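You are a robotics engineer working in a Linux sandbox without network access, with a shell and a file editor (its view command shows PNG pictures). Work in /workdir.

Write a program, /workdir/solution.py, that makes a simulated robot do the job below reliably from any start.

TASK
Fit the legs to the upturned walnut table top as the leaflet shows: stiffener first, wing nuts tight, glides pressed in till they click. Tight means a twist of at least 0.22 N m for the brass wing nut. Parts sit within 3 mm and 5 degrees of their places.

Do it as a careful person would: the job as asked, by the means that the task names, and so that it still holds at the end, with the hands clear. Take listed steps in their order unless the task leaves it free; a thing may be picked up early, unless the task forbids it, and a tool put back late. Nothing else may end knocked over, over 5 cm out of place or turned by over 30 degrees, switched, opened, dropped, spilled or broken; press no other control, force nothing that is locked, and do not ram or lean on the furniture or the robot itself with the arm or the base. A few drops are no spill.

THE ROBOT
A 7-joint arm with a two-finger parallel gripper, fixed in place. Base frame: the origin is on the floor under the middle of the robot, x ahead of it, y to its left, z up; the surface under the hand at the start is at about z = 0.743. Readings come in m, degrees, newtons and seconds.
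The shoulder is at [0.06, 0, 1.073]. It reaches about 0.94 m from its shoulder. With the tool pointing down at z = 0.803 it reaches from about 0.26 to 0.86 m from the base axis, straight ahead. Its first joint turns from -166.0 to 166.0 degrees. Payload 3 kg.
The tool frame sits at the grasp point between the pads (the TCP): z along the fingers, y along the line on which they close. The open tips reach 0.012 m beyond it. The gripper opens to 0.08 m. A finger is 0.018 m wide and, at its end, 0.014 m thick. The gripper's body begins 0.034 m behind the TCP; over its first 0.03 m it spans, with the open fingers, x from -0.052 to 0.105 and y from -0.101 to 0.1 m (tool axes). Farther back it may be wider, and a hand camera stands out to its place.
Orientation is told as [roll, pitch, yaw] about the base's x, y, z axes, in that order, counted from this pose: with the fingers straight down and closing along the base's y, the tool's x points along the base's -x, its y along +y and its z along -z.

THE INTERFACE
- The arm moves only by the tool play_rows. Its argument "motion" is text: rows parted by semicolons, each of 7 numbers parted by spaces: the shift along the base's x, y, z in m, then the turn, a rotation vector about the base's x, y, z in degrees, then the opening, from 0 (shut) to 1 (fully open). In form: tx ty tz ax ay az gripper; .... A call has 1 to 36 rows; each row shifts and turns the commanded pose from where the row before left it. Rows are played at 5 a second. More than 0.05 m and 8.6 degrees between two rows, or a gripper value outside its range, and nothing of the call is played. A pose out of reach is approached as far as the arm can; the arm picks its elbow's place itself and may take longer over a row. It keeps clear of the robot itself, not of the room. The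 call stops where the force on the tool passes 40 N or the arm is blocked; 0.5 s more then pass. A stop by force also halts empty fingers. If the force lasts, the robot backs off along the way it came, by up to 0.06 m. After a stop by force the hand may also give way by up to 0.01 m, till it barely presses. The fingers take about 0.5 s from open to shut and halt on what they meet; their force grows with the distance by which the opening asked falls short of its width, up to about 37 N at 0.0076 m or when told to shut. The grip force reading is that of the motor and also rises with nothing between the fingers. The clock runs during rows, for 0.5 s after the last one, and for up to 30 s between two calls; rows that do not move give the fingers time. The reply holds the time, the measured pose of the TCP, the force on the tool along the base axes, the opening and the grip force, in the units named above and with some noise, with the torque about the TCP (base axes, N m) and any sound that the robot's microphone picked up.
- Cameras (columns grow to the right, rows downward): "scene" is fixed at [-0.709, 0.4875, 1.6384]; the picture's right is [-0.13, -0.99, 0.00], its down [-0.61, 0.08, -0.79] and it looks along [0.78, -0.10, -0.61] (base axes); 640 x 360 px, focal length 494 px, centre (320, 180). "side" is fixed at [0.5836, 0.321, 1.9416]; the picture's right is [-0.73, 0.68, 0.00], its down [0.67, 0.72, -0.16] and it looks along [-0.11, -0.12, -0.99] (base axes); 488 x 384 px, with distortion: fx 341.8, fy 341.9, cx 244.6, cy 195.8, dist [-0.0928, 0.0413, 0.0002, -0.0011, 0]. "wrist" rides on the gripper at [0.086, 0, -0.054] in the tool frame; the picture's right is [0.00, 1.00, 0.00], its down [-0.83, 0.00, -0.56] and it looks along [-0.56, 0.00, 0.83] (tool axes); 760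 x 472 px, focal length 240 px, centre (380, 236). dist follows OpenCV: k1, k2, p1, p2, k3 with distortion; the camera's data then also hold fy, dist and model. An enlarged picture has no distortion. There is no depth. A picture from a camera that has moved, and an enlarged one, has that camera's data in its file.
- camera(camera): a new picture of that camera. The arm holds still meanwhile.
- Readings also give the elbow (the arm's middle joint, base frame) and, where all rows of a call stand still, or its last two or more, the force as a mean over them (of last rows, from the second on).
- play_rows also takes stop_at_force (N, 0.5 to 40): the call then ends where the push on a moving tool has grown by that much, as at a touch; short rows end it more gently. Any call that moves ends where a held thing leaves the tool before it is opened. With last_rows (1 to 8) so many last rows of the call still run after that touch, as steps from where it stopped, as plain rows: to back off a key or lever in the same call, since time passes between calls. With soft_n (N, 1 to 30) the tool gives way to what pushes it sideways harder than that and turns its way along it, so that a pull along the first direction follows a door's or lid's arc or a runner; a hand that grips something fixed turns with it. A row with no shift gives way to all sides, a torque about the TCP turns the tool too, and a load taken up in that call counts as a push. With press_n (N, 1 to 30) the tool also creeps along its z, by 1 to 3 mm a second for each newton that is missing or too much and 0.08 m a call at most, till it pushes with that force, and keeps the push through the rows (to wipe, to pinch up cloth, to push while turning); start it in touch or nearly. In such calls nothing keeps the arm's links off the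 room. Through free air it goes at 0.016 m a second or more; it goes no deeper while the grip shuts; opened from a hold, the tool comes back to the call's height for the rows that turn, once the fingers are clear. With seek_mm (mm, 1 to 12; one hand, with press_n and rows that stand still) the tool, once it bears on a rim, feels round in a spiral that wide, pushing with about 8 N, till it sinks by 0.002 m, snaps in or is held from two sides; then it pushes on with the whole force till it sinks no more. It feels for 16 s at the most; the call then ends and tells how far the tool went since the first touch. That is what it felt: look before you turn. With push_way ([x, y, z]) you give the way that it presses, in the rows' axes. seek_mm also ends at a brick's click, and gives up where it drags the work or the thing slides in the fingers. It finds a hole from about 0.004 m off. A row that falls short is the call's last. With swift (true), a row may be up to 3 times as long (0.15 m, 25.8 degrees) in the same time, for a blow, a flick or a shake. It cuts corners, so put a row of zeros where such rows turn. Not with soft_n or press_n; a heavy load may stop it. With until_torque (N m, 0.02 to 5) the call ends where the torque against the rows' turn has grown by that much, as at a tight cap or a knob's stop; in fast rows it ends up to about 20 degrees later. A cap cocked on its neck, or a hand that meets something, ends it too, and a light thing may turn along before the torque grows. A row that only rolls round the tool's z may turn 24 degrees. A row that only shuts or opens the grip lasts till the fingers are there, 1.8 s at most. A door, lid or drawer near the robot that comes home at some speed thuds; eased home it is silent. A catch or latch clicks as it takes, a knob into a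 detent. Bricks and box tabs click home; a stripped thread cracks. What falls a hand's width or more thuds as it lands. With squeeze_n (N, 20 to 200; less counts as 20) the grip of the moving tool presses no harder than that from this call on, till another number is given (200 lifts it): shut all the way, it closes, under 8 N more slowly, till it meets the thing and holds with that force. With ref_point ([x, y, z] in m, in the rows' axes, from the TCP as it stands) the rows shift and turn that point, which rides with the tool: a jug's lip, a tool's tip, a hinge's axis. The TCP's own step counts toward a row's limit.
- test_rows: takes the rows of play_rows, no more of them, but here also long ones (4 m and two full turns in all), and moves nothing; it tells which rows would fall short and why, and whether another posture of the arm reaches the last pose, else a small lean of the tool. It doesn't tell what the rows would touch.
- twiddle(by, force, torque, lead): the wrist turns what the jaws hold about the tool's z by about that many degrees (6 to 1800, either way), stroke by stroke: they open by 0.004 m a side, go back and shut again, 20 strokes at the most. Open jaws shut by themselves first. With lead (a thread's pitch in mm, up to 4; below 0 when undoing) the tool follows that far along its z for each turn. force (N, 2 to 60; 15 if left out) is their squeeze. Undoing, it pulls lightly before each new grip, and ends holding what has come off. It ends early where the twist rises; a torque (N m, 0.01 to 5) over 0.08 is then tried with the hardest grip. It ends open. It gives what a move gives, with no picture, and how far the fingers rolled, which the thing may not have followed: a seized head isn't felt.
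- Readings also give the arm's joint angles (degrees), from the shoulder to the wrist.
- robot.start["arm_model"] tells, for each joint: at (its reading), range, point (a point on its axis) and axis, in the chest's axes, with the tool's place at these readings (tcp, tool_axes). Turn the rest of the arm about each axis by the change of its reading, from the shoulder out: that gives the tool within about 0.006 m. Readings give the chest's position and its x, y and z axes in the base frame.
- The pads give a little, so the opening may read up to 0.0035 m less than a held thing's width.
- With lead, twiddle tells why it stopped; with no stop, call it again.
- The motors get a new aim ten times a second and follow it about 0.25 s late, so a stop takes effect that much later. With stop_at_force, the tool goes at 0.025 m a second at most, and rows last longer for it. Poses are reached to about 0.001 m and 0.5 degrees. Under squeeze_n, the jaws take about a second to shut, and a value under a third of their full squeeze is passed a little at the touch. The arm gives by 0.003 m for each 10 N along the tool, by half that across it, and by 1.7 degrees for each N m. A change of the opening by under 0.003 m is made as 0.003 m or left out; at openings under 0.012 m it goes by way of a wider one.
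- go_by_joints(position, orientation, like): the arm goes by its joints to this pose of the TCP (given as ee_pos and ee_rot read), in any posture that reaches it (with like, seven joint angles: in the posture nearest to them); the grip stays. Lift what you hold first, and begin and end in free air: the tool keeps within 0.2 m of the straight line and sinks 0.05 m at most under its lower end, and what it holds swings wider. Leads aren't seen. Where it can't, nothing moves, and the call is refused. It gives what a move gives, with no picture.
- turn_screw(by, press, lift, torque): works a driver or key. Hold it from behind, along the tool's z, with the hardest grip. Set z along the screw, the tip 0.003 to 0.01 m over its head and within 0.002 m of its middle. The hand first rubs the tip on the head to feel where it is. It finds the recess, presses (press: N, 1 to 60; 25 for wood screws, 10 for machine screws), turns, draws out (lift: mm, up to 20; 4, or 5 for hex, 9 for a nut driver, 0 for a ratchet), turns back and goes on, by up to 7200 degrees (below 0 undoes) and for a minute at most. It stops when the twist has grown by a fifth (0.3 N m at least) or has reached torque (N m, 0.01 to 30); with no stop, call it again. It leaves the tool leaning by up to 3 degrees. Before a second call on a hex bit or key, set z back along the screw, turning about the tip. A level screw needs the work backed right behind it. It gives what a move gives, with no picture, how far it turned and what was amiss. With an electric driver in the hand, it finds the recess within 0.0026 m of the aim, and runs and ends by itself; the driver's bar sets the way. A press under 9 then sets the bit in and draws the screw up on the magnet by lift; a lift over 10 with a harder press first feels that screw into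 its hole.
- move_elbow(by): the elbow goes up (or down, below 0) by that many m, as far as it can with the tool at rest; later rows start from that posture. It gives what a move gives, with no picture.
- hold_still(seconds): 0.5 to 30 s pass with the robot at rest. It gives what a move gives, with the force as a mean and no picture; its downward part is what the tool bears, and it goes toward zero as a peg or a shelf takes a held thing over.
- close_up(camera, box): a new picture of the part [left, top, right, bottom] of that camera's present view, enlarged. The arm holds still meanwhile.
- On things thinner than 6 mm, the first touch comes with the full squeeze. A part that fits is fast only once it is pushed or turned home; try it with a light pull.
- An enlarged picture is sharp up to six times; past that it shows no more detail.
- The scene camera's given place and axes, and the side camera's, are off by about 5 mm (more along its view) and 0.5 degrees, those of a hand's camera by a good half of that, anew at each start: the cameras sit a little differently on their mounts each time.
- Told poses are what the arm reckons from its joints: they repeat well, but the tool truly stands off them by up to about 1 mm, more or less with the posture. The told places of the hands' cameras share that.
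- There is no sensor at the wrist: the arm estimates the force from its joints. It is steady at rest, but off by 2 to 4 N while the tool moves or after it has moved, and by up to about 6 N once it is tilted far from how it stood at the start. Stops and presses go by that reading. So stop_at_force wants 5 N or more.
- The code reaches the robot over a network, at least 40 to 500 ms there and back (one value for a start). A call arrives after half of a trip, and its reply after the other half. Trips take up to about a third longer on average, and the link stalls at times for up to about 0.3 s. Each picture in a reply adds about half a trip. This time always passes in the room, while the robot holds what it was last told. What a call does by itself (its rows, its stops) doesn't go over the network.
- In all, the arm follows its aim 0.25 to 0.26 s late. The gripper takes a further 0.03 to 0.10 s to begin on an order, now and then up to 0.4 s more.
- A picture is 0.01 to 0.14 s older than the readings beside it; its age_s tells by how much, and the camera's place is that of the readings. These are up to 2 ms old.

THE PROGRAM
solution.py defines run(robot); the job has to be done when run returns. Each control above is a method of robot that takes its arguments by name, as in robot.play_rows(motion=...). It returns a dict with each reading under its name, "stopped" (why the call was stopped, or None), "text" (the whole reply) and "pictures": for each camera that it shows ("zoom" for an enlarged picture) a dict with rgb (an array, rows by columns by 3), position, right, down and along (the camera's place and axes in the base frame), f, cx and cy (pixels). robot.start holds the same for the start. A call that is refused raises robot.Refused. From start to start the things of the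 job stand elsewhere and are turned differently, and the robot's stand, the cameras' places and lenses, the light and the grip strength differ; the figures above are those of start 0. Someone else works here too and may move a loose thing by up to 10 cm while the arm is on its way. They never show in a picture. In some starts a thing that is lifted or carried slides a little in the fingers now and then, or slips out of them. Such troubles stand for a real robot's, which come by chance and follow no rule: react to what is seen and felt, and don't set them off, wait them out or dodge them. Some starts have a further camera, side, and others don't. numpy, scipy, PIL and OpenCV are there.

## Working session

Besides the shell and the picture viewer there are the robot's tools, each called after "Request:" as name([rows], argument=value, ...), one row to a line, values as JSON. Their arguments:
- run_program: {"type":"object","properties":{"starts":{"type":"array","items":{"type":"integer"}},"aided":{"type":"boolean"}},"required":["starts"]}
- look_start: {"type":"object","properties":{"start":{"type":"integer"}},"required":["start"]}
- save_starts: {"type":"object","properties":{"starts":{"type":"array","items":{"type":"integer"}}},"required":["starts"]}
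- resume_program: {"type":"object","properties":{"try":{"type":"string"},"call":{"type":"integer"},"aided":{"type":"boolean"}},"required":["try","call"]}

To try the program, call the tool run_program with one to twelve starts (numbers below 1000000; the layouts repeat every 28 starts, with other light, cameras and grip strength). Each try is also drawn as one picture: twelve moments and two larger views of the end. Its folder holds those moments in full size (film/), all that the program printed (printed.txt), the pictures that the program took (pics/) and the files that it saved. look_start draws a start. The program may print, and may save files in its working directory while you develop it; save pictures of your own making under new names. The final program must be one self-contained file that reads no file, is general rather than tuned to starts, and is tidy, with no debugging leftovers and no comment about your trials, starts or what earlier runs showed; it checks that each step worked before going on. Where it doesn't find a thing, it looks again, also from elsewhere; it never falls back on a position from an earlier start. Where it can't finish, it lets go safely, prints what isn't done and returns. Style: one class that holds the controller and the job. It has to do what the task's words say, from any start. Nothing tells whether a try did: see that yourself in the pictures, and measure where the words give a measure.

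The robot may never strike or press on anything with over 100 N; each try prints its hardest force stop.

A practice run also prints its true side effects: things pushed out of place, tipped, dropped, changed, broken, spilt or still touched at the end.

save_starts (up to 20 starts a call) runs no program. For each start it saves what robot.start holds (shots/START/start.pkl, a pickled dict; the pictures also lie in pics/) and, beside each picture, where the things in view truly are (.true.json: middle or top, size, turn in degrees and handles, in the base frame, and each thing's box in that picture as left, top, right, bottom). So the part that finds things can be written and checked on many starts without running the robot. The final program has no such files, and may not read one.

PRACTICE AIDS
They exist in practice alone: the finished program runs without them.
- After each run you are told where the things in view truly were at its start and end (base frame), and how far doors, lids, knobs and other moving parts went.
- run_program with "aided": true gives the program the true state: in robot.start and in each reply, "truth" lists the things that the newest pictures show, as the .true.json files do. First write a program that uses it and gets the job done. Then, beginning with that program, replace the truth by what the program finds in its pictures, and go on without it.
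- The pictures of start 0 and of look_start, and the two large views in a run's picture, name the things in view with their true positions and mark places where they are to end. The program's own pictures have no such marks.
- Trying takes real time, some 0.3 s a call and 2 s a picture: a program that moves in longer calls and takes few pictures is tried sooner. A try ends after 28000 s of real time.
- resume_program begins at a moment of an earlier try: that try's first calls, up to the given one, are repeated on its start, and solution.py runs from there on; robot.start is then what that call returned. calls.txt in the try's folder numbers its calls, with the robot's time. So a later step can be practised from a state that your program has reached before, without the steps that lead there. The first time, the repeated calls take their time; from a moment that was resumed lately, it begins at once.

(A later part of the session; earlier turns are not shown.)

```bash
cd /workdir; cat src/plan.py
```

```text
# ---------------------------------------------------------------- room for the hand
# A chart holds the height of the highest thing over each cell of the bench, once for each margin,
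# and the poses of the hand that have not worked out.

TIP, OPEN = 0.0129, 0.08
SHOULDER = np.array([0.06, 0.0, 1.073])
UPPER_ARM, FOREARM, LONGEST, SHORTEST, MOST_TWIST = 0.3266, 0.3928, 0.713, 0.235, 156
CELL, CHART_CORNER, CHART_SIZE = 0.002, np.array([-0.5, -1.1]), (850, 1100)
BARE, CLOSE, NEAR, ROOMY = 0.0, 0.002, 0.006, 0.016
LEANS = (0, *(side * lean for lean in (10, 20, 27, 34, 41, 45, 49) for side in (1, -1)))

SKINS = {kind: skin_of([solid.corners for solid in model.solids], CELL) for kind, model in SHAPES.items()}
CAMERA_BOX = corners_of((-0.014,) * 3, (0.014,) * 3) @ turn(Y, -34).T + (0.092, 0, -0.062)
BODY_SKIN = skin_of([np.vstack([corners_of((-0.022, -0.102, -0.05), (0.022, 0.102, -0.034)),
                                corners_of((-0.032, -0.104, -0.16), (0.032, 0.104, -0.08))]),
                     corners_of((-0.053, -0.017, -0.08), (-0.02, 0.017, -0.035)),
                     np.vstack([CAMERA_BOX, corners_of((0.02, -0.014, -0.125), (0.03, 0.014, -0.095))]),
                     drum(0.046, -0.2, -0.103, count=12).solids[0].corners], 0.01)
FINGER_SKIN = skin_of([corners_of((-0.009, 0, -0.008), (0.009, 0.0145, TIP)), finger_solids(0.0)[3]], 0.004)
BOWL = np.array([turn(Z, yaw) @ turn(Y, pitch) @ X for yaw in range(0, 360, 20) for pitch in range(0, 91, 20)])


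def cells_of(points):
    return tuple(np.clip(((points[:, :2] - CHART_CORNER) / CELL).astype(int), 0, np.array(CHART_SIZE) - 1).T)


def chart_of(clouds, floor, shunned):
    heights = np.full(CHART_SIZE, floor, np.float32)
    for points in clouds:
        np.maximum.at(heights, cells_of(points), points[:, 2].astype(np.float32))
    sizes = {margin: 2 * round(margin / CELL) + 1 for margin in (BARE, CLOSE, NEAR, ROOMY)}
    return Record(heights={margin: cv2.dilate(heights, cv2.getStructuringElement(cv2.MORPH_ELLIPSE, (size, size)))
                           for margin, size in sizes.items()}, shunned=shunned)


def depth_in(chart, points, margin):
    """How far the points would have to rise to be clear."""
    return float((chart.heights[margin][cells_of(points)] - points[:, 2]).max())


def finger_skin(width):
    return np.vstack([(FINGER_SKIN + (0, width / 2, 0)) * (1, side, 1) for side in (-1, 1)])


def wrist_of(hand):
    """The two ends of the short link behind the hand."""
    front = hand[:3, 3] - 0.2104 * hand[:3, 2]
    back = SHOULDER - front
    return front, front + 0.088 * unit(back - (back @ hand[:3, 2]) * hand[:3, 2])


def forearm_of(hand):
    """The way from the wrist along the forearm, with the elbow at its highest; also the way to the shoulder."""
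    line = SHOULDER - wrist_of(hand)[1]
    stretch, back = np.linalg.norm(line), unit(line)
    bend = np.degrees(np.arccos(min(1.0, (FOREARM ** 2 + stretch ** 2 - UPPER_ARM ** 2) / (2 * FOREARM * stretch))))
    return turn(unit(np.cross(back, Z)), bend + 12) @ back, back


def arm_skin(hand):
    """The underside of the wrist and of the forearm, which bulges to its left, wherever the elbow may swing."""
    (front, wrist), (steepest, back), shares = wrist_of(hand), forearm_of(hand), np.linspace(-1, 1, 5)
    forearms = Rotation.from_rotvec(np.outer(35 * shares, back), degrees=True).apply(steepest)
    across = np.cross(hand[:3, 2], wrist - front)
    swing = np.arctan(forearms[-1] @ across / (forearms[-1] @ (wrist - front)))
    links = Rotation.from_rotvec(np.outer(swing * shares, hand[:3, 2])).apply(wrist - front)
    lefts = unit(np.cross(hand[:3, 2], links))
    centres = [front + links + aside * lefts + along * forearms
               for aside, along in ((0, 0), (0.04, 0), (0.08, 0), (0.065, 0.08), (0.03, 0.16), (0, 0.24))]
    return (np.vstack([front, front + links / 2, *centres])[:, None] + 0.055 * BOWL).reshape(-1, 3)


def body_depth(chart, hand, margin):
    return depth_in(chart, np.vstack([apply(hand, BODY_SKIN), arm_skin(hand)]), margin) + margin / 2


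def lifted_clear(chart, hand, skin):
    """The pose, raised as far as the hand and these points on it need to be well clear of everything."""
    return shifted(hand, Z * max(0.0, body_depth(chart, hand, ROOMY) + 0.006,
                                 depth_in(chart, apply(hand, skin), ROOMY) + 0.012))


def hand_at(position, yaw, tilt=(0, 0, 0)):
    return pose(position, turn(tilt, 1.0) @ turn(Z, yaw) @ FINGERS_DOWN)


def stance_of(hand):
    """The hand's pose as position, tilt and yaw, the yaw counted the way that the last joint can turn."""
    tilt, middle = aligning(-Z, hand[:3, 2]), heading(hand[:3, 3] - SHOULDER) + 45
    yaw = heading(-(tilt.T @ hand[:3, 0]))
    return np.r_[hand[:3, 3], turn_vector(tilt), middle + wrap(yaw - middle)]


def clear_of_shoulder(hand):
    """The pose, moved outward if the arm can't fold up that far."""
    front = wrist_of(hand)[0] - SHOULDER
    lack = SHORTEST + 0.07 - np.linalg.norm(front[:2])
    return shifted(hand, max(0.0, lack) * unit(front * (1, 1, 0)))


def side_on(place):
    """A pose of the hand from which a bar lies right across the wrist camera's picture."""
    way = (place[:3, 3] - SHOULDER) * (1, 1, 0)
    spot = SHOULDER + unit(way) * np.clip(np.linalg.norm(way), 0.38, 0.72)
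    return hand_at((*spot[:2], BENCH + 0.17), heading(way) + wrap(heading(place[:3, 1]) - heading(way), 180))


def way_between(start, end, step=0.04, angle=8.0):
    first, last = stance_of(start), stance_of(end)
    change = last - first
    count = max(np.linalg.norm(change[:3]) / step, (np.linalg.norm(change[3:6]) + abs(change[6])) / angle, 1)
    stances = np.linspace(first, last, int(np.ceil(count - 1e-6)) + 1)[1:]
    return [hand_at(stance[:3], stance[6], stance[3:6]) for stance in stances]


def alike(first, second):
    """Whether two poses of the hand differ by little more than their height."""
    change = change_between(first, second)
    return np.linalg.norm(change[:2]) < 0.015 and np.linalg.norm(change[3:]) < 13


def strain_of(chart, hand):
    """How awkward a pose of the hand is; infinite where it is out of reach or has no room."""
    stretch, lean = np.linalg.norm(wrist_of(hand)[1] - SHOULDER), angle_between(hand[:3, 2], -Z)
    if not SHORTEST < stretch < LONGEST or lean > 56:
        return np.inf
    twist = abs(stance_of(hand)[6] - heading(hand[:3, 3] - SHOULDER) - 45)
    forearm, back = forearm_of(hand)
    flex = angle_between(back, -hand[:3, 2]) - angle_between(back, forearm)
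    if twist > MOST_TWIST or flex < -22 or body_depth(chart, hand, NEAR) > 0:
        return np.inf
    return (200 * max(0.0, stretch - 0.695) + 30 * max(0.0, 0.28 - stretch) + (twist / 130) ** 4 + lean / 20
            + max(0.0, 19 - flex) / 15 + 1.5 * (body_depth(chart, hand, ROOMY) > 0)
            + 4 * sum(alike(hand, other) for other in chart.shunned))


# ---------------------------------------------------------------- grips

def pinch(point, closing, width, wanted, needed, cost=0.0, gap=0.014, squared=None, play=0.0):
    """A way to take a part: the point and the closing direction in its axes, its width there, how far the pads should
    and must reach below that point, how much wider they open, which of its axes they turn to lie between them and,
    where they meet a thin edge, by how much they may stand off it to either side."""
    return Record(point=np.array(point), closing=closing, width=width, wanted=wanted, needed=needed, cost=cost, gap=gap,
                  turn=np.eye(3) if squared is None else aligning(squared, closing), play=play)


def pinches_of(kind, place):
    up = place[2, :3]
    across = unit(np.cross(Z, up)) if abs(up[2]) < 0.997 else X
    if kind == "stiffener":
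        shallow = [pinch((x, 0, 0.007), Y, 0.014, 0.0008, -0.001, 60 * abs(x)) for x in np.linspace(-0.04, 0.04, 5)]
        deep = [pinch((x, 0, 0.007), unit(np.cross(up, X)), 0.014, 0.012, 0.003, 1000 * x * x, gap=0.02, squared=Y)
                for x in np.linspace(-0.06, 0.06, 9)]
        return deep + shallow if tilt_of(place) < 1.5 else deep
    if kind == "frame":
        heights, needed = ((0.095,), 0.012) if up[2] > 0.8 else ((0.06, 0.075, 0.09), 0.005)
        return [pinch((0, side * (0.1073 + 0.173 * z), z), turn(X, -9.8 * side) @ Y, 0.022, 0.014, needed,
                      40 * (z - heights[0]), gap=0.024) for side in (-1, 1) for z in heights]
    if kind == "nut" and abs(up[2]) < 0.75:
        return [pinch((0, 0, 0.007), unit(Z - up[2] * up), 0.0145, 0.005, 0.001, 2, gap=0.018, squared=Z),
                *[pinch((0, 0, 0.013), X, 0.038, 0.012, 0.004)] * bool(abs(up[0]) < 0.14)]
    if kind == "nut":
        return [pinch((0, 0, 0.013), X, 0.039, 0.009 if up[2] > 0 else 0.006, 0.0015, 2, play=0.0075),
                *(pinch((0, 0, 0.005), toward(90 + yaw), 0.016, 0.0035, 0.0, abs(yaw) / 15) for yaw in range(-18, 19, 9))]
    closings = [turn(Z, yaw) @ across for yaw in range(0, 180, 15)]
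    if kind == "washer":
        return [pinch(CENTRES[kind], closing, 0.024, 0.006, -0.0012, play=0.0075) for closing in closings]
    if abs(up[2]) < 0.97:
        return [pinch((0, 0, 0.018), across, 0.026, 0.005, 0.002)]
    return [pinch((0, 0, 0.0155), closing, 0.026, 0.004, 0.002) for closing in closings]


def finger_room(others, way, hand, point, reach):
    """The best way to fit the fingers in round a point: opened less, moved aside or raised; None if there is none."""
    best, sideways = None, unit(np.cross(hand[:3, 1], Z))
    asides = way.play * np.array([0, -0.4, 0.4, -0.7, 0.7, -1, 1]) if way.play else [0]
    for margin, gap, aside in product((CLOSE, BARE), (way.gap, 0.007), asides):
        cost = 1.5 * (gap < way.gap) + 3 * (margin < CLOSE) + 200 * abs(aside)
        if best and cost >= best.cost:
            continue
        start = shifted(hand, aside * sideways)
        fingers = apply(start, np.vstack([finger_skin(way.width + gap), finger_skin(way.width - 0.002)]))
        lift = max(0.0, depth_in(others, fingers, margin) + 0.001)
        x, _, z = apply(inverse(start), point - lift * Z)
        cover = min(TIP - z, 0.009 - abs(x)) if way.play else reach - lift
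        lack = max(0.0, 0.003 - cover) if way.play else 0.0
        cost += (1.5 * (depth_in(others, fingers, NEAR) > lift) + 300 * lift
                 + lack * (1500 + 60 * angle_between(hand[:3, 2], -Z)))
        if cover >= way.needed and cost < (best.cost if best else np.inf):
            best = Record(hand=shifted(start, lift * Z), pinch=way, opening=way.width + gap, cost=cost,
                          deeper=(lift + 0.002) * (min(lift, lack) > 0.001))
    return best


def grips_on(thing, chart, others):
    """All poses in which the hand can take a thing, given the charts with and without that thing."""
    found = []
    for way in pinches_of(thing.kind, thing.place):
        point, closing = apply(thing.place, way.point), thing.place[:3, :3] @ way.closing
        if abs(closing[2]) > 0.38:
            continue
        roll = aligning(closing * (1, 1, 0), closing)
        for side, lean in product((-90, 90), LEANS):
            rotation = roll @ turn(Z, heading(closing) + side) @ turn(Y, lean) @ FINGERS_DOWN
            tips = (corners_of((-0.009, 0, TIP - 0.0038), (0.009, 0, TIP - 0.0038)) @ rotation[2]).min()
            reach = way.wanted + 0.003 * abs(np.sin(np.radians(lean)))
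            hand = pose(point - rotation @ (0, 0, 0.0038) - roll[:, 2] * (reach + tips), rotation)
            grip = finger_room(others, way, hand, point, reach)
            if grip:
                grip.cost += way.cost + strain_of(chart, grip.hand)
                grip.part = thing.place @ pose(way.point, way.turn) @ pose(-way.point)
                found.append(grip)
    return sorted((grip for grip in found if np.isfinite(grip.cost)), key=lambda grip: grip.cost)


# For each kind: the turn after which its seat repeats, the height over the seat at which it enters, the least
# and the most height at which it may be let go, and the height at which it then comes to rest.
ENTRIES = {
    "stiffener": Record(period=180, entry=0.014, least=0.004, most=0.012, rest=0.0),
    "frame": Record(period=180, entry=0.020, least=0.0003, most=0.002, rest=0.0),
    "washer": Record(period=15, entry=0.016, least=0.003, most=0.011, rest=0.0),
    "nut": Record(period=15, entry=0.014, least=0.0078, most=0.009, rest=0.0079),
    "glide": Record(period=15, entry=0.010, least=0.002, most=0.006, rest=0.0015),
}

# The tilts through which a part that lies wrong can be righted step by step.
RIGHTING = {"frame": (16,), "nut": (20, 32, 40, 115), "glide": (48, 90, 98, 104)}


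def misfit(kind, place, seat):
    """How far a part stands off its seat at the most, sideways and upward."""
    yaw = heading(seat[:3, :3].T @ place[:3, 0])
    ideal = seat @ level((0, 0, 0), yaw if kind in SMALL else yaw - wrap(yaw, 180))
    offsets = apply(place, CORNERS[kind]) - apply(ideal, CORNERS[kind])
    return np.linalg.norm(offsets[:, :2], axis=1).max(), offsets[:, 2].max()


def poses_in(kind, seat):
    """How a part may lie that has gone into its seat, all the way or not."""
    if kind == "stiffener":
        return [seat, *(seat @ pose((side * 0.005, 0, 0.007), turn(Y, -side * 2.7)) for side in (-1, 1))]
    return [seat @ level((0, 0, height), yaw) for height in np.arange(0, ENTRIES[kind].entry + 0.002, 0.002)
            for yaw in range(0, 180, 10 if kind == "nut" else 180)]


def drops_into(kind, seat):
    """The ways to let a held part go into its seat, as a function of how it is held."""
    way = ENTRIES[kind]
    drops = [Record(place=seat @ level((0, 0, 0), yaw), least=way.least, most=way.most, cost=0.0)
             for yaw in range(0, 360, way.period)]
    return lambda held: drops


def drops_onto(thing, top, others, groove_filled):
    """The ways to set a held part down on the top: as nearly upright as may be, or else as it lies now.
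    At the top's ends the hand has room to lean far, so parts that lie wrong are also righted there."""
    lying = inverse(top) @ thing.place
    tilt, across = tilt_of(lying), thing.kind == "frame" and groove_filled
    rows = (0.105, -0.105) if thing.kind == "frame" and not groove_filled else (0.04, -0.04, 0.105, -0.105)
    spots = [np.array([x, y, 0.0]) for x in (0, -0.065, 0.065) for y in rows]
    spots = [spot for spot in spots if depth_in(others, apply(top, spot + BOWL * (0.025, 0.025, 0)), ROOMY) < 0]
    spots = spots[:4] if thing.kind in SMALL else spots + [x * X for x in (-0.105, 0, 0.105)] * across
    ends = [np.array([x, 0, 0]) for x in (-0.183, 0.183)]

    def drops(held):
        attitudes, closing = [(np.eye(3), 0.0)], heading(held[1, :3])
        attitudes += [(turn(X, side * less) @ turn(Z, -closing), less / 12)
                      for less in RIGHTING.get(thing.kind, ()) if less < tilt - 25 for side in (-1, 1)]
        if thing.kind == "nut" and abs(held[1, 2]) > 0.9:
            attitudes = [(turn(X, 90) @ turn(Z, yaw), 30.0) for yaw in (18, -18, 162, -162)]
        elif tilt > 20 and lying[2, 3] < -0.005:
            attitudes.append((lying[:3, :3], 22.0))
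        for rotation, cost in [*attitudes, (FINGERS_DOWN @ held[:3, :3], 40.0 if tilt > 20 else 60.0)]:
            if (rotation @ held[2, :3])[2] > -0.55:
                continue
            for spot, yaw in product(spots + ends * (thing.kind == "nut" and 0 < cost < 4), range(0, 360, 30)):
                place = resting(thing.kind, turn(Z, yaw) @ rotation, spot, 0.0)
                skin = apply(place, SKINS[thing.kind][::7])
                on_top, in_groove = (np.all(np.abs(skin[:, :2]) < half, axis=1) for half in ((0.197, 0.142), (0.16, 0.014)))
                if on_top.all() and (across or not in_groove.any()) and depth_in(others, apply(top, skin), NEAR) < 0.001:
                    remote = np.linalg.norm(spot if thing.kind in SMALL else change_between(lying, place) * (2, 2, 0, 0, 0, 0.003))
                    crosswise = 4 * abs(place[0, 2]) * (cost > 5)
                    yield Record(place=top @ place, least=0.0005, most=0.014, cost=cost + crosswise + 12 * remote)
    return drops


def best_drop(chart, held, width, drops):
    """The least awkward of the drops, with the height at which the fingers have room to let go; or None."""
    fingers, best = finger_skin(width + 0.004), None
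    for drop in drops:
        hand = drop.place @ inverse(held)
        if hand[2, 2] > -0.55:
            continue
        height = max(drop.least, depth_in(chart, apply(hand, fingers), CLOSE) + 0.0017)
        if height <= drop.most:
            strain = drop.cost + strain_of(chart, shifted(hand, height * Z)) + 150 * (height - drop.least)
            if strain < (best.strain if best else np.inf):
                best = Record(**{**vars(drop), "height": height, "strain": strain})
    return best


def best_grip(thing, chart, others, drops, near, pull):
    """The least awkward grip with which a thing can be taken and brought to one of the drops; or None.
    Each degree by which it differs from the pose near counts against it with the weight pull."""
    grips = grips_on(thing, chart, others)
    for grip in grips:
        grip.cost += pull * (angle_between(grip.hand[:3, 2], near[:3, 2]) + abs(stance_of(grip.hand) - stance_of(near))[6])
    best = None
    for grip in sorted(grips, key=lambda grip: grip.cost):
        if best and grip.cost > best.cost - 0.3:
            break
        held = inverse(grip.hand) @ grip.part
        drop = best_drop(others, held, grip.pinch.width, drops(held))
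        if drop and grip.cost + drop.strain < (best.cost if best else np.inf):
            grip.cost += drop.strain
            best = grip
    return best


def hovering(chart, kind, hand):
    """A pose over a seat, drawn back from the camera as far as the held part would hide that seat."""
    above = shifted(hand, (ENTRIES[kind].entry + 0.02) * Z)
    back = shifted(above, -(0.04 if kind == "frame" else 0.03 * max(0.0, hand[2, 0])) * unit(hand[:3, 0] * (1, 1, 0)))
    return back if np.isfinite(strain_of(chart, back)) else above


def best_sweep(thing, chart, others, shifts):
    """How the narrowed fingers push a part by one of these shifts, best to where it can be taken; or None."""
    skin, best = apply(thing.place, SKINS[thing.kind][::5]), None
    middle, path = skin.mean(axis=0), np.linspace(0, 1, 9)[:, None, None]
    for shift in shifts:
        if depth_in(others, np.vstack(middle + (skin - middle) * (0.4, 0.4, 1) + path * shift), BARE) > 0.0015:
            continue
        grips = grips_on(Record(kind=thing.kind, place=shifted(thing.place, shift)), others, others)
        ahead, length = unit(shift), np.linalg.norm(shift)
        toil = grips[0].cost + 60 * length if grips else 40 - 60 * length
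        for yaw, lean, aside in product(range(0, 360, 30), LEANS[:9], (0, -0.005, 0.005, -0.01, 0.01)):
            if best and toil + 500 * abs(aside) > best.cost:
                continue
            rotation = turn(Z, heading(ahead) + yaw) @ turn(Y, lean) @ FINGERS_DOWN
            fingers = finger_skin(0.012) @ rotation.T
            tips = fingers[fingers[:, 2] < fingers[:, 2].min() + 0.012]
            spot = (middle - tips.mean(axis=0)) * (1, 1, 0) + (skin[:, 2].min() + 0.002 - tips[:, 2].min()) * Z
            spot += aside * np.cross(Z, ahead) - (((tips + spot) @ ahead).max() - (skin @ ahead).min() + 0.006) * ahead
            start, end, fingers = pose(spot, rotation), pose(spot + 1.15 * shift, rotation), fingers + spot
            if depth_in(chart, fingers, BARE) < 0 and depth_in(others, np.vstack(fingers + 1.15 * path * shift), BARE) < 0:
                cost = toil + 500 * abs(aside) + max(strain_of(chart, start), strain_of(others, end))
                if cost < (best.cost if best else np.inf):
                    best = Record(opening=0.012, start=start, end=end, cost=cost)
    return best


def best_tipping(thing, others):
    """How the fingers press down both wings of a nut that lies on its side with one wing raised, so that it comes
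    to rest on them and can be taken by their tips; None for any other thing, or if there is no room."""
    up, axis = thing.place[2, :3], unit(thing.place[:3, 2] * (1, 1, 0) + 1e-9)
    if thing.kind != "nut" or abs(up[2]) > 0.2 or abs(up[0]) < 0.14:
        return None
    spot = apply(thing.place, (0, 0, 0.0275))
    spot[2] = apply(thing.place, SKINS["nut"])[:, 2].min() + TIP + 0.005
    end = min((hand_at(spot, heading(axis) + yaw) for yaw in (0, 180)), key=lambda hand: strain_of(others, hand))
    if strain_of(others, end) > 7 or depth_in(others, apply(end, finger_skin(0.024)), CLOSE) > 0:
        return None
    return Record(opening=0.024, start=shifted(end, 0.014 * Z - 0.004 * axis), end=end)


def best_press(chart, point):
    """The least awkward pose in which the shut fingers touch a point from above."""
    hands = []
    for yaw, lean in product(range(0, 360, 20), LEANS[:7]):
        rotation = turn(Z, yaw) @ turn(Y, lean) @ FINGERS_DOWN
        hands.append(pose(point - rotation @ (-0.007 * np.sign(lean), 0, TIP), rotation))
    return min(hands, key=lambda hand: strain_of(chart, hand))


# ---------------------------------------------------------------- strokes on a wing nut
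# A lane is a run of yaws through which the hand, at some lean, can turn between the frame's legs.

def best_orbit(chart, nut):
    """Poses in which one finger of the open hand circles clockwise round a nut's hub, each with the bearing
    at which that finger then stands from the nut; the hand keeps its attitude. Empty if there is no room."""
    best, least = [], np.inf
    for yaw, lean, side in product(range(0, 360, 10), (0, -8, 8), (-1, 1)):
        rotation, bearings = turn(Z, yaw) @ turn(Y, lean) @ FINGERS_DOWN, range(345, 0, -30)
        middle = nut + 0.015 * Z - rotation @ (0, side * (OPEN / 2 + 0.0072), TIP - 0.005)
        hands = [pose(middle + turn(Z, yaw) @ (0.011 * ray + np.sign(ray) * (0.009, 0.0072, 0)), rotation)
                 for ray in map(toward, bearings)]
        strain = max(strain_of(chart, hand) for hand in hands[1::3])
        if strain < least and all(np.isfinite(strain_of(chart, hand))
                                  and depth_in(chart, apply(hand, finger_skin(OPEN)), CLOSE) < 0 for hand in hands):
            best, least = [Record(hand=hand, bearing=yaw + bearing) for hand, bearing in zip(hands, bearings)], strain
    return best


def turning_hand(nut, yaw, lean):
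    return pose(nut + (TIP + 0.004) * Z, turn(Z, yaw) @ turn(Y, lean) @ FINGERS_DOWN)


def open_to(chart, hand):
    return np.isfinite(strain_of(chart, hand)) and not any(alike(hand, other) for other in chart.shunned)


def lanes_at(chart, nut):
    lanes = []
    yaws = heading(nut - SHOULDER) + 45 + np.arange(-MOST_TWIST, MOST_TWIST + 1, 3)
    for lean in (0, -12, 12, -22, 22, -32, 32):
        for free, run in groupby(yaws, lambda yaw: open_to(chart, turning_hand(nut, yaw, lean))):
            run = list(run)
            if free and len(run) > 4:
                lanes.append(Record(lean=lean, first=run[-1], last=run[1]))
    return lanes


def best_stroke(lanes, wings):
    """The lane and the yaw at which to shut the fingers, so as to turn wings at this yaw farthest clockwise.

    Shut within about 25 degrees of the wings' line, the pads take the hub and drive the wings once they lag
    by 28; up to 55 degrees they wedge the wings on; beyond that they take them by their tips."""
    best = None
    for lane in lanes:
        for yaw in np.arange(lane.last, lane.first + 1, 3):
            lag = (wings - yaw + 15) % 180 - 15
            gain = yaw - lane.last + (lag - 28) * (lag < 55)
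            merit = (min(gain, 50) - 15 * (lag > 26) - 6 * max(0, lag - 64) - 12 * max(0, 15 - gain)
                     - abs(lane.lean) / 2)
            if not best or merit > best[0]:
                best = merit, lane, yaw
    return best[1:]
```

```bash
cd /workdir; cat src/parts.py src/find.py
```

```text
# ---------------------------------------------------------------- the parts (m, each in its own axes)

STUDS = [np.array([x, y, 0.0]) for x in (-0.145, 0.145) for y in (-0.04, 0.04)]
BENCH, STUD_HEIGHT, TOP_HEIGHT, RIDGE_HEIGHT = 0.74, 0.020, 0.031, 0.026
PLATE, LEG_HEIGHT, LEG_SPAN = 0.004, 0.120, 0.126
BAR = [(-0.0062, 0), (0.0062, 0), (0.007, 0.0008), (0.007, 0.0132), (0.0062, 0.014), (-0.0062, 0.014),
       (-0.007, 0.0132), (-0.007, 0.0008)]
WING = [(0.006, 0.0018), (0.0135, 0.0042), (0.0194, 0.013), (0.0177, 0.0198), (0.0119, 0.0202), (0.0061, 0.0099)]


def top_shape():
    """The walnut top, counted from its upper face, with the groove, the studs and the rim of its mat."""
    pieces = [slot(0.1522, 0.0076, 0, (60, 6)), slot(0.2, 0.1448, 0, (40, 30))]
    for stud in STUDS:
        shank = drum(0.0039, 0, STUD_HEIGHT - 0.001, stud[:2])
        pieces.append(shape(hole(0.003, STUD_HEIGHT, stud[:2]).edges, shank.walls, shank.solids))
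    for side in (-1, 1):
        pieces += [shape(solids=[box((-0.21, side * 0.145, -TOP_HEIGHT), (0.21, side * 0.156, -0.028))]),
                   shape(solids=[box((side * 0.2, -0.156, -TOP_HEIGHT), (side * 0.211, 0.156, -0.028))])]
    return joined(*pieces, shape(solids=[box((-0.2, -0.145, -0.028), (0.2, 0.145, -0.001), bears=True)]))


def holder_shape():
    model = joined(block((-0.052, -0.12, 0), (0.052, 0.12, 0.018), (14, 30, 2)),
                   block((0.0235, -0.115, 0.018), (0.0325, 0.115, RIDGE_HEIGHT), (2, 24, 1)),
                   *[hole(0.004, 0.018, (-0.028, y)) for y in (-0.09, -0.03, 0.03, 0.09)])
    for solid in model.solids:
        solid.bears = True
    return model


def frame_shape():
    pieces = [block((-0.0238, -0.1278, 0), (0.0238, 0.1278, PLATE), (8, 30, 1))]
    pieces[0].solids[0].bears = True
    slant = [(0.0973, PLATE), (0.1187, PLATE), (LEG_SPAN + 0.0107, 0.108), (LEG_SPAN - 0.0107, 0.108)]
    for side in (-1, 1):
        middle = np.array([0, side * LEG_SPAN, 0])
        pieces += [prism(slant, -0.0107, 0.0107, [3, 14, 3, 14, 3], turn(Z, 90 * side) @ turn(X, 90)),
                   block(middle + (-0.0107, -0.0107, 0.108), middle + (0.0107, 0.0107, LEG_HEIGHT), (8, 8, 2)),
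                   hole(0.004, LEG_HEIGHT, middle[:2]), hole(0.005, PLATE, (0, side * 0.04))]
    return joined(*pieces)


SHAPES = {
    "top": top_shape(),
    "holder": holder_shape(),
    "leaflet": joined(prism([(-0.21, 0.006), (0.21, 0.006), (0.21, 0.303), (-0.21, 0.303)], -0.002, 0,
                            [30, 20, 30, 20, 1], turn(X, 60)), shape(solids=[box((-0.21, 0, 0), (0.21, 0.15, 0.005))])),
    "stiffener": prism(BAR, -0.1497, 0.1497, [8, 0] * 4 + [12], turn(unit(X + Y + Z), 120)),
    "frame": frame_shape(),
    "washer": joined(drum(0.012, 0, 0.002), hole(0.0043, 0.002), hole(0.0043, 0, facing=-1)),
    "nut": joined(drum(0.008, 0, 0.010), hole(0.0043, 0.010), hole(0.0043, 0, facing=-1),
                  *[prism(WING, -0.0018, 0.0018, [4] * 6 + [1], turn(Z, yaw) @ turn(X, 90)) for yaw in (0, 180)]),
    "glide": joined(drum(0.013, 0.010, 0.021, bevel=0.0012), drum(0.0037, 0, 0.0112, bevel=0.001, count=16)),
}
CORNERS = {kind: np.vstack([solid.corners for solid in model.solids]) for kind, model in SHAPES.items()}
COUNTS = {"frame": 2, "stiffener": 1, "glide": 4, "nut": 4, "washer": 4}
SMALL = ("washer", "nut", "glide")

# The attitudes in which a part can lie on a flat surface, upright first, each with the turn after which it repeats.
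RESTS = {
    "stiffener": [(np.eye(3), 180)],
    "frame": [(np.eye(3), 180)],
    "washer": [(np.eye(3), 1)],
    "nut": [(np.eye(3), 180), (turn(X, 180), 180), (turn(X, 121), 360),
            *((turn(Y, roll) @ turn(X, 90), 360) for roll in (-19, 0, 19))],
    "glide": [(np.eye(3), 1), (turn(X, 180), 1), (turn(X, 90), 360), (turn(X, 48), 360)],
}

# Further attitudes, of parts that have fallen over or onto the edge of something.
ASKEW = {
    "stiffener": [(turn(Y, pitch) @ turn(X, roll), 180) for pitch in range(-20, 21, 4) for roll in (-30, 0, 30)],
    "washer": [(turn(X, tilt), 360) for tilt in (9, 18, 28, 40, 54, 70)],
    "nut": [(turn(toward(way), 17) @ rotation, 360) for rotation, _ in RESTS["nut"][::2] for way in (0, 90, 180, 270)],
    "glide": [(turn(X, tilt), 360) for tilt in (15, 32, 68, 108, 126, 144, 162)],
}
CENTRES = {"stiffener": 0.007 * Z, "frame": PLATE * Z, "washer": 0.001 * Z, "nut": 0.009 * Z, "glide": 0.014 * Z}


def seats_in_order():
    """The seats as the leaflet orders them, each with its pose on the top or on the frame that fills its host."""
    def seat(kind, position, host=None):
        return Record(kind=kind, place=pose(position), host=host, part=None, done=False)

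    frames = [seat("frame", (x, 0, 0)) for x in (-0.145, 0.145)]
    return [seat("stiffener", (0, 0, -0.014)), *frames,
            *(seat("washer", stud + PLATE * Z) for stud in STUDS),
            *(seat("nut", stud + (PLATE + 0.002) * Z) for stud in STUDS),
            *(seat("glide", (0, y, LEG_HEIGHT - 0.010), frame) for frame in frames for y in (LEG_SPAN, -LEG_SPAN))]


def resting(kind, rotation, centre, height):
    """The pose of a part that lies on a surface of this height, its centre over this point."""
    return pose((*(centre - rotation @ CENTRES[kind])[:2], height - (CORNERS[kind] @ rotation[2]).min()), rotation)


def middle_of(thing):
    return apply(thing.place, CORNERS[thing.kind]).mean(axis=0)


def distance_to(thing, point):
    return np.linalg.norm(apply(thing.place, CORNERS[thing.kind]) - point, axis=1).min()


def tilt_of(place):
    return angle_between(place[:3, 2], Z)


def finger_solids(width):
    """Both fingers in the tool's axes, a little enlarged but for their gripping faces."""
    pad = corners_of((-0.0098, 0.0, -0.0085), (0.0098, 0.0155, 0.013))
    shank = np.vstack([corners_of((-0.0105, 0.006, -0.006), (0.0105, 0.017, -0.005)),
                       corners_of((-0.012, 0.012, -0.046), (0.012, 0.036, -0.030))])
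    return [(piece + (0, width / 2, 0)) * (1, side, 1) for piece in (pad, shank) for side in (-1, 1)]


def hand_solids(width):
    """All of the hand that the wrist camera sees."""
    return [*map(solid_of, finger_solids(width)), box((-0.022, -0.102, -0.05), (0.022, 0.102, -0.034))]


# ---------------------------------------------------------------- finding things in pictures

SEARCHED = (0.72, 0.36)


def silhouette(view, solids):
    """The pixels that these solids, given in the camera's axes, take up."""
    mask = np.zeros(view.image.shape[:2], np.uint8)
    for solid in solids:
        ahead = solid.corners[:, 2] > 0.02
        front, back = solid.corners[ahead][:, None], solid.corners[~ahead]
        cuts = front + (back - front) * (front[..., 2:] - 0.02) / (front[..., 2:] - back[:, 2:])
        if ahead.any():
            spots = pixels_of(view, np.vstack([front[:, 0], cuts.reshape(-1, 3)]))
            cv2.fillConvexPoly(mask, cv2.convexHull(spots.round().astype(np.int32)), 1)
    return mask


def uncovered(view, solids):
    """The pixels that these solids leave free; those on which parts may lie don't count."""
    return cv2.dilate(silhouette(view, [solid for solid in solids if not solid.bears]), np.ones((5, 5), np.uint8)) ^ 1


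def floor_plan(view, plane, half, cell):
    """What a view shows of a plane (given as a pose), as seen from straight above, and where it shows it."""
    x, y = np.meshgrid(*(np.arange(-reach, reach + cell / 2, cell) for reach in half))
    in_camera = apply(inverse(view.camera) @ plane, np.stack([x, y, 0 * x], axis=-1))
    spots = pixels_of(view, in_camera)
    shown = (in_camera[..., 2] > 0.02) & np.all((spots > 0) & (spots < view.image.shape[1::-1]), axis=-1)
    return colours_at(view.image, spots), shown & (colours_at(uncovered(view, view.blinds), spots) == 1)


def contrasts(values, shown, inner, outer, cell, yaws):
    """By how much a rectangle stands out from the band round it, for each of its yaws and each cell."""
    cells = int(np.hypot(*outer) / cell) + 1
    offsets = np.stack(np.meshgrid(*[np.arange(-cells, cells + 1) * cell] * 2), axis=-1)
    layers = np.dstack([values * shown, shown]).astype(np.float32)
    scores = []
    for yaw in yaws:
        local = np.abs(offsets @ turn(Z, yaw)[:2, :2])
        inside = np.all(local <= inner, axis=-1)
        sums = [cv2.filter2D(layers, -1, (mask / mask.sum()).astype(np.float32), borderType=cv2.BORDER_CONSTANT)
                for mask in (inside, np.all(local <= outer, axis=-1) & ~inside)]
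        within, around = (total[..., 0] / np.maximum(total[..., 1], 0.02) for total in sums)
        scores.append((within - around) * np.sqrt(np.clip(np.minimum(sums[0][..., 1], sums[1][..., 1]), 0, 1)))
    return np.array(scores)


def peaks_of(scores, plane, half, cell, yaws, count, apart):
    """The highest scores, no two of them close together, each with its pose on the plane."""
    best, peaks = scores.max(axis=0), []
    for _ in range(count):
        row, column = np.unravel_index(best.argmax(), best.shape)
        place = level((column * cell - half[0], row * cell - half[1], 0), yaws[scores[:, row, column].argmax()])
        peaks.append((best[row, column], plane @ place))
        cv2.circle(best, (int(column), int(row)), int(apart / cell), -1.0, -1)
    return peaks


def top_guesses(views):
    """Likely poses of the walnut top, a rectangle that is redder than its surroundings."""
    plane, half, cell, yaws = pose((0.2, 0, BENCH + TOP_HEIGHT)), (0.9, 0.9), 0.008, np.arange(0, 180, 3)
    scores = 0
    for view in views:
        colours, shown = floor_plan(view, plane, half, cell)
        red = np.log(colours[..., 0] + 12) - np.log(colours[..., 1] + 12)
        red = np.clip(red - np.median(red[shown]), -0.05, 0.25)
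        scores = scores + contrasts(red, shown, (0.2, 0.145), (0.24, 0.185), cell, yaws)
    return [place for _, place in peaks_of(scores, plane, half, cell, yaws, 3, 0.25)]


def colour_clue(kind, colours, walnut):
    """How well each colour suits that kind of thing, from 0 to 1, judged against the walnut's colour."""
    logs = np.log(colours + 12) - np.log(walnut + 12)
    blue, bright = logs[..., 2] - logs[..., 0], logs[..., 1]
    if kind == "nut":
        return np.clip((-0.1 - blue) / 0.2, 0, 1)
    if kind in ("top", "holder", "bench"):
        return np.clip((0.18 - abs(blue - 0.03)) / 0.06, 0, 1)
    if kind == "frame":
        blue = blue + 0.3 * np.maximum(0, -0.35 - bright)
    lit = {"frame": 0.1 - bright, "stiffener": bright + 0.6, "glide": bright + 0.1}.get(kind, bright + 0.35)
    return np.clip((blue - 0.14) / 0.12, 0, 1) * np.clip(lit / 0.2, 0, 1)


def bench_outline(view, plane, walnut):
    """Corners of the part of the wooden bench that the view shows, in the plane's axes."""
    colours, shown = floor_plan(view, plane, SEARCHED, 0.004)
    wood = cv2.morphologyEx(np.uint8(shown & (colour_clue("bench", colours, walnut) > 0.9)), cv2.MORPH_OPEN,
                            np.ones((5, 5), np.uint8))
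    return cv2.convexHull(cv2.findNonZero(wood))[:, 0] * 0.004 - SEARCHED if wood.any() else np.zeros((0, 2))


def blobs_of(kind, view, plane, outline, walnut, last_seen):
    """Poses on the plane, within the outline, where something has the colour and size of that kind of part;
    the clearest first, and those near the point where such a part was last seen, if there is one."""
    cell, yaws, inner, outer, apart = 0.002, [0], (0.009, 0.009), (0.024, 0.024), 0.025
    if kind in ("stiffener", "frame"):
        cell, yaws, apart = 0.004, np.arange(0, 180, 3), 0.08
        inner, outer = ((0.148, 0.006), (0.17, 0.022)) if kind == "stiffener" else ((0.022, 0.135), (0.04, 0.155))
    colours, shown = floor_plan(view, plane, SEARCHED, cell)
    bench = cv2.fillConvexPoly(np.zeros(shown.shape, np.uint8), np.int32((outline + SEARCHED) / cell), 1)
    bench = cv2.erode(bench, np.ones((int(0.02 / cell),) * 2, np.uint8))
    scores = contrasts(colour_clue(kind, colours, walnut) * bench, shown, inner, outer, cell, yaws)
    peaks = [(score - (0 if last_seen is None else 2 * np.linalg.norm(place[:2, 3] - last_seen[:2])), place)
             for score, place in peaks_of(scores, plane, SEARCHED, cell, yaws, 12, apart) if score > 0.2]
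    return [place for _, place in sorted(peaks, key=lambda peak: -peak[0])]


def fallen_frames(view, chart, plane, outline, walnut, near):
    """Poses near a point, in any attitude, in which a frame that rests on the charted things covers the most
    of its colour within the bench's outline, and little else."""
    bench = Record(corners=apply(inverse(view.camera) @ plane, np.pad(outline, ((0, 0), (0, 1)))))
    clue = np.minimum(colour_clue("frame", view.image, walnut) - 0.5, silhouette(view, [bench]))
    clue = cv2.resize(np.float32(clue * (silhouette(view, view.blinds) ^ 1)), None, fx=0.4, fy=0.4,
                      interpolation=cv2.INTER_AREA)
    middle, chance = CORNERS["frame"].mean(axis=0), np.random.default_rng(0)
    points = np.vstack([CORNERS["frame"], SHAPES["frame"].edges[::6, 0]]) - middle

    def covered(blocks):
        mask = np.zeros(clue.shape, np.float32)
        for spots in blocks:
            cv2.fillConvexPoly(mask, cv2.convexHull(spots), 1.0, shift=2)
        return np.vdot(mask, clue)

    # A trial is the x and y of the frame's middle, and its roll, pitch and yaw.
    spread = np.array([0.16, 0.16, 125, 8, 90])
    trials = np.r_[near[:2], 0, 0, 0] + spread * chance.uniform(-1, 1, (30000, 5))
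    for scatter in np.geomspace(0.02, 0.002, 12):
        turns = Rotation.from_euler("yxz", trials[:, 2:], degrees=True).as_matrix()
        centres = trials[:, :3] * (1, 1, 0)
        lying = points @ turns.transpose(0, 2, 1) + centres[:, None]
        under = chart.heights[BARE][cells_of(lying.reshape(-1, 3))].reshape(len(trials), -1)
        centres[:, 2] = (under - lying[..., 2]).max(axis=1)
        corners = lying[:, :len(CORNERS["frame"])] + centres[:, None] * Z
        spots = np.clip(1.6 * pixels_of(view, apply(inverse(view.camera), corners)) - 0.7, -4000, 4000)
        order = np.argsort([-covered(blocks) for blocks in np.int32(spots).reshape(len(trials), -1, 8, 2)])
        best = order[np.sort(np.unique(np.round(trials[order, 2::2] / 30), axis=0, return_index=True)[1])][:24]
        varied = trials[best] + scatter * np.array([1, 1, 800, 250, 400]) * chance.normal(size=(100, len(best), 5))
        trials = np.vstack([trials[best], *varied])
    return [pose(centres[index], turns[index]) @ pose(-middle) for index in best[:8]]


def buried(view, thing):
    """Whether much of a thing would lie inside the things that the view knows of, or most of it behind them."""
    points = apply(inverse(view.camera) @ thing.place, SHAPES[thing.kind].edges[:, 0])
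    depths = [(points @ solid.planes[:, :3].T + solid.planes[:, 3]).max(axis=1) for solid in view.blinds]
    return (np.mean(np.min(depths, axis=0) < -0.001) > 0.2
            or hidden(points, np.zeros(3), view.blinds, 0.001).mean() > 0.7)


def colour_match(view, kind, place, walnut):
    """The share of a thing that the view shows, and how well that coincides with a patch of its colour."""
    in_camera = inverse(view.camera) @ place
    points, inside = apply(in_camera, SHAPES[kind].edges[:, 0]), silhouette(view, placed(in_camera, SHAPES[kind].solids))
    free = uncovered(view, [solid for solid in view.blinds if hidden(points, np.zeros(3), [solid], 0.001).any()])
    band = 2 * int(0.005 * view.f / np.linalg.norm(in_camera[:3, 3])) + 3
    around = cv2.dilate(inside, np.ones((band, band), np.uint8)) & uncovered(view, view.blinds)
    judged = (inside & free | around) == 1
    clue, inside = colour_clue(kind, view.image[judged], walnut), inside[judged]
    shown = cv2.remap(free, pixels_of(view, points).astype(np.float32)[None], None, cv2.INTER_NEAREST).mean()
    return Record(shown=shown, overlap=float((clue * inside).sum() / (np.maximum(clue, inside).sum() + 1)))


def edge_layers(view, spread):
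    """How clear the picture's edges are in each of 12 directions, each edge widened by so many pixels."""
    slopes = np.stack([cv2.Sobel(view.image, -1, *order) / 4 for order in ((1, 0), (0, 1))], axis=-1)
    strength = np.linalg.norm(slopes, axis=-1)
    steepest = np.take_along_axis(slopes, strength.argmax(axis=-1)[..., None, None], axis=2)[:, :, 0]
    clear = np.clip((np.linalg.norm(strength, axis=-1) / (view.image.mean(axis=-1) + 40) - 0.03) / 0.12, 0, 1)
    facing = np.degrees(np.arctan2(steepest[..., 1], steepest[..., 0]))
    kernel = np.ones((2 * spread + 1,) * 2, np.uint8)
    return np.array([cv2.dilate(clear * (np.abs(wrap(facing - 15 * index, 180)) < 15), kernel) for index in range(12)])


def search_edges(view, model, places, reach, step, ways):
    """Slide the shape two ways from each of these poses; gives where each lies best on the edges, best first."""
    offsets = np.array(list(product(np.arange(-reach, reach + step / 2, step), repeat=2))) @ ways
    distance = np.linalg.norm(places[0][:3, 3] - view.camera[:3, 3])
    layers = edge_layers(view, int(np.ceil(0.5 * step * view.f / distance)))
    found = []
    for place in places:
        in_camera = inverse(view.camera) @ place
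        seen = in_sight(model, in_camera, view)
        if seen.sum() < 12:
            continue
        normals = drawn(model, in_camera, view)[1][seen]
        points = apply(in_camera, samples_of(model, inverse(in_camera)[:3, 3])[seen, 0])
        spots = pixels_of(view, points + (offsets @ view.camera[:3, :3])[:, None]).round().astype(int)
        columns, rows = np.clip(spots, 0, np.array(view.image.shape[1::-1]) - 1).T
        facing = (np.degrees(np.arctan2(normals[:, 1], normals[:, 0])) / 15).round().astype(int) % 12
        scores = layers[facing[:, None], rows, columns].sum(axis=0) / (seen.sum() + 6)
        scores -= 0.02 * np.linalg.norm(offsets, axis=1) / reach
        found.append((scores.max(), shifted(place, offsets[scores.argmax()])))
    return [place for _, place in sorted(found, key=lambda entry: -entry[0])]


def fit_pose(views, kind, place, slack, reaches, pivot=None):
    """Fit a thing's shape to the views; the slack of its pose is counted in the pivot's axes, if there is one."""
    pivot = pose(place[:3, 3]) if pivot is None else pivot

    def moved(change):
        return pivot @ nudged(np.eye(4), change) @ inverse(pivot) @ place

    def staged(change, view):
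        return SHAPES[kind], inverse(view.camera) @ moved(change)

    change, support = fit_edges(views, staged, slack, reaches)
    return Record(kind=kind, place=moved(change), support=support)


def fits_of(views, kind, guesses, reach, step, slack, count, pivot=None):
    """Fit a thing from the most promising guesses, each slid along those of the first two axes that have slack."""
    pixels = 2 * step * views[0].f / np.linalg.norm(guesses[0][:3, 3] - views[0].camera[:3, 3])
    ways = (np.eye(4) if pivot is None else pivot)[:3, :2] * np.sign(slack[:2])
    return [fit_pose(views, kind, start, slack, np.geomspace(max(pixels, 5), 2, 5).round(), pivot)
            for start in search_edges(views[0], SHAPES[kind], guesses, reach, step, ways.T)[:count]]
```

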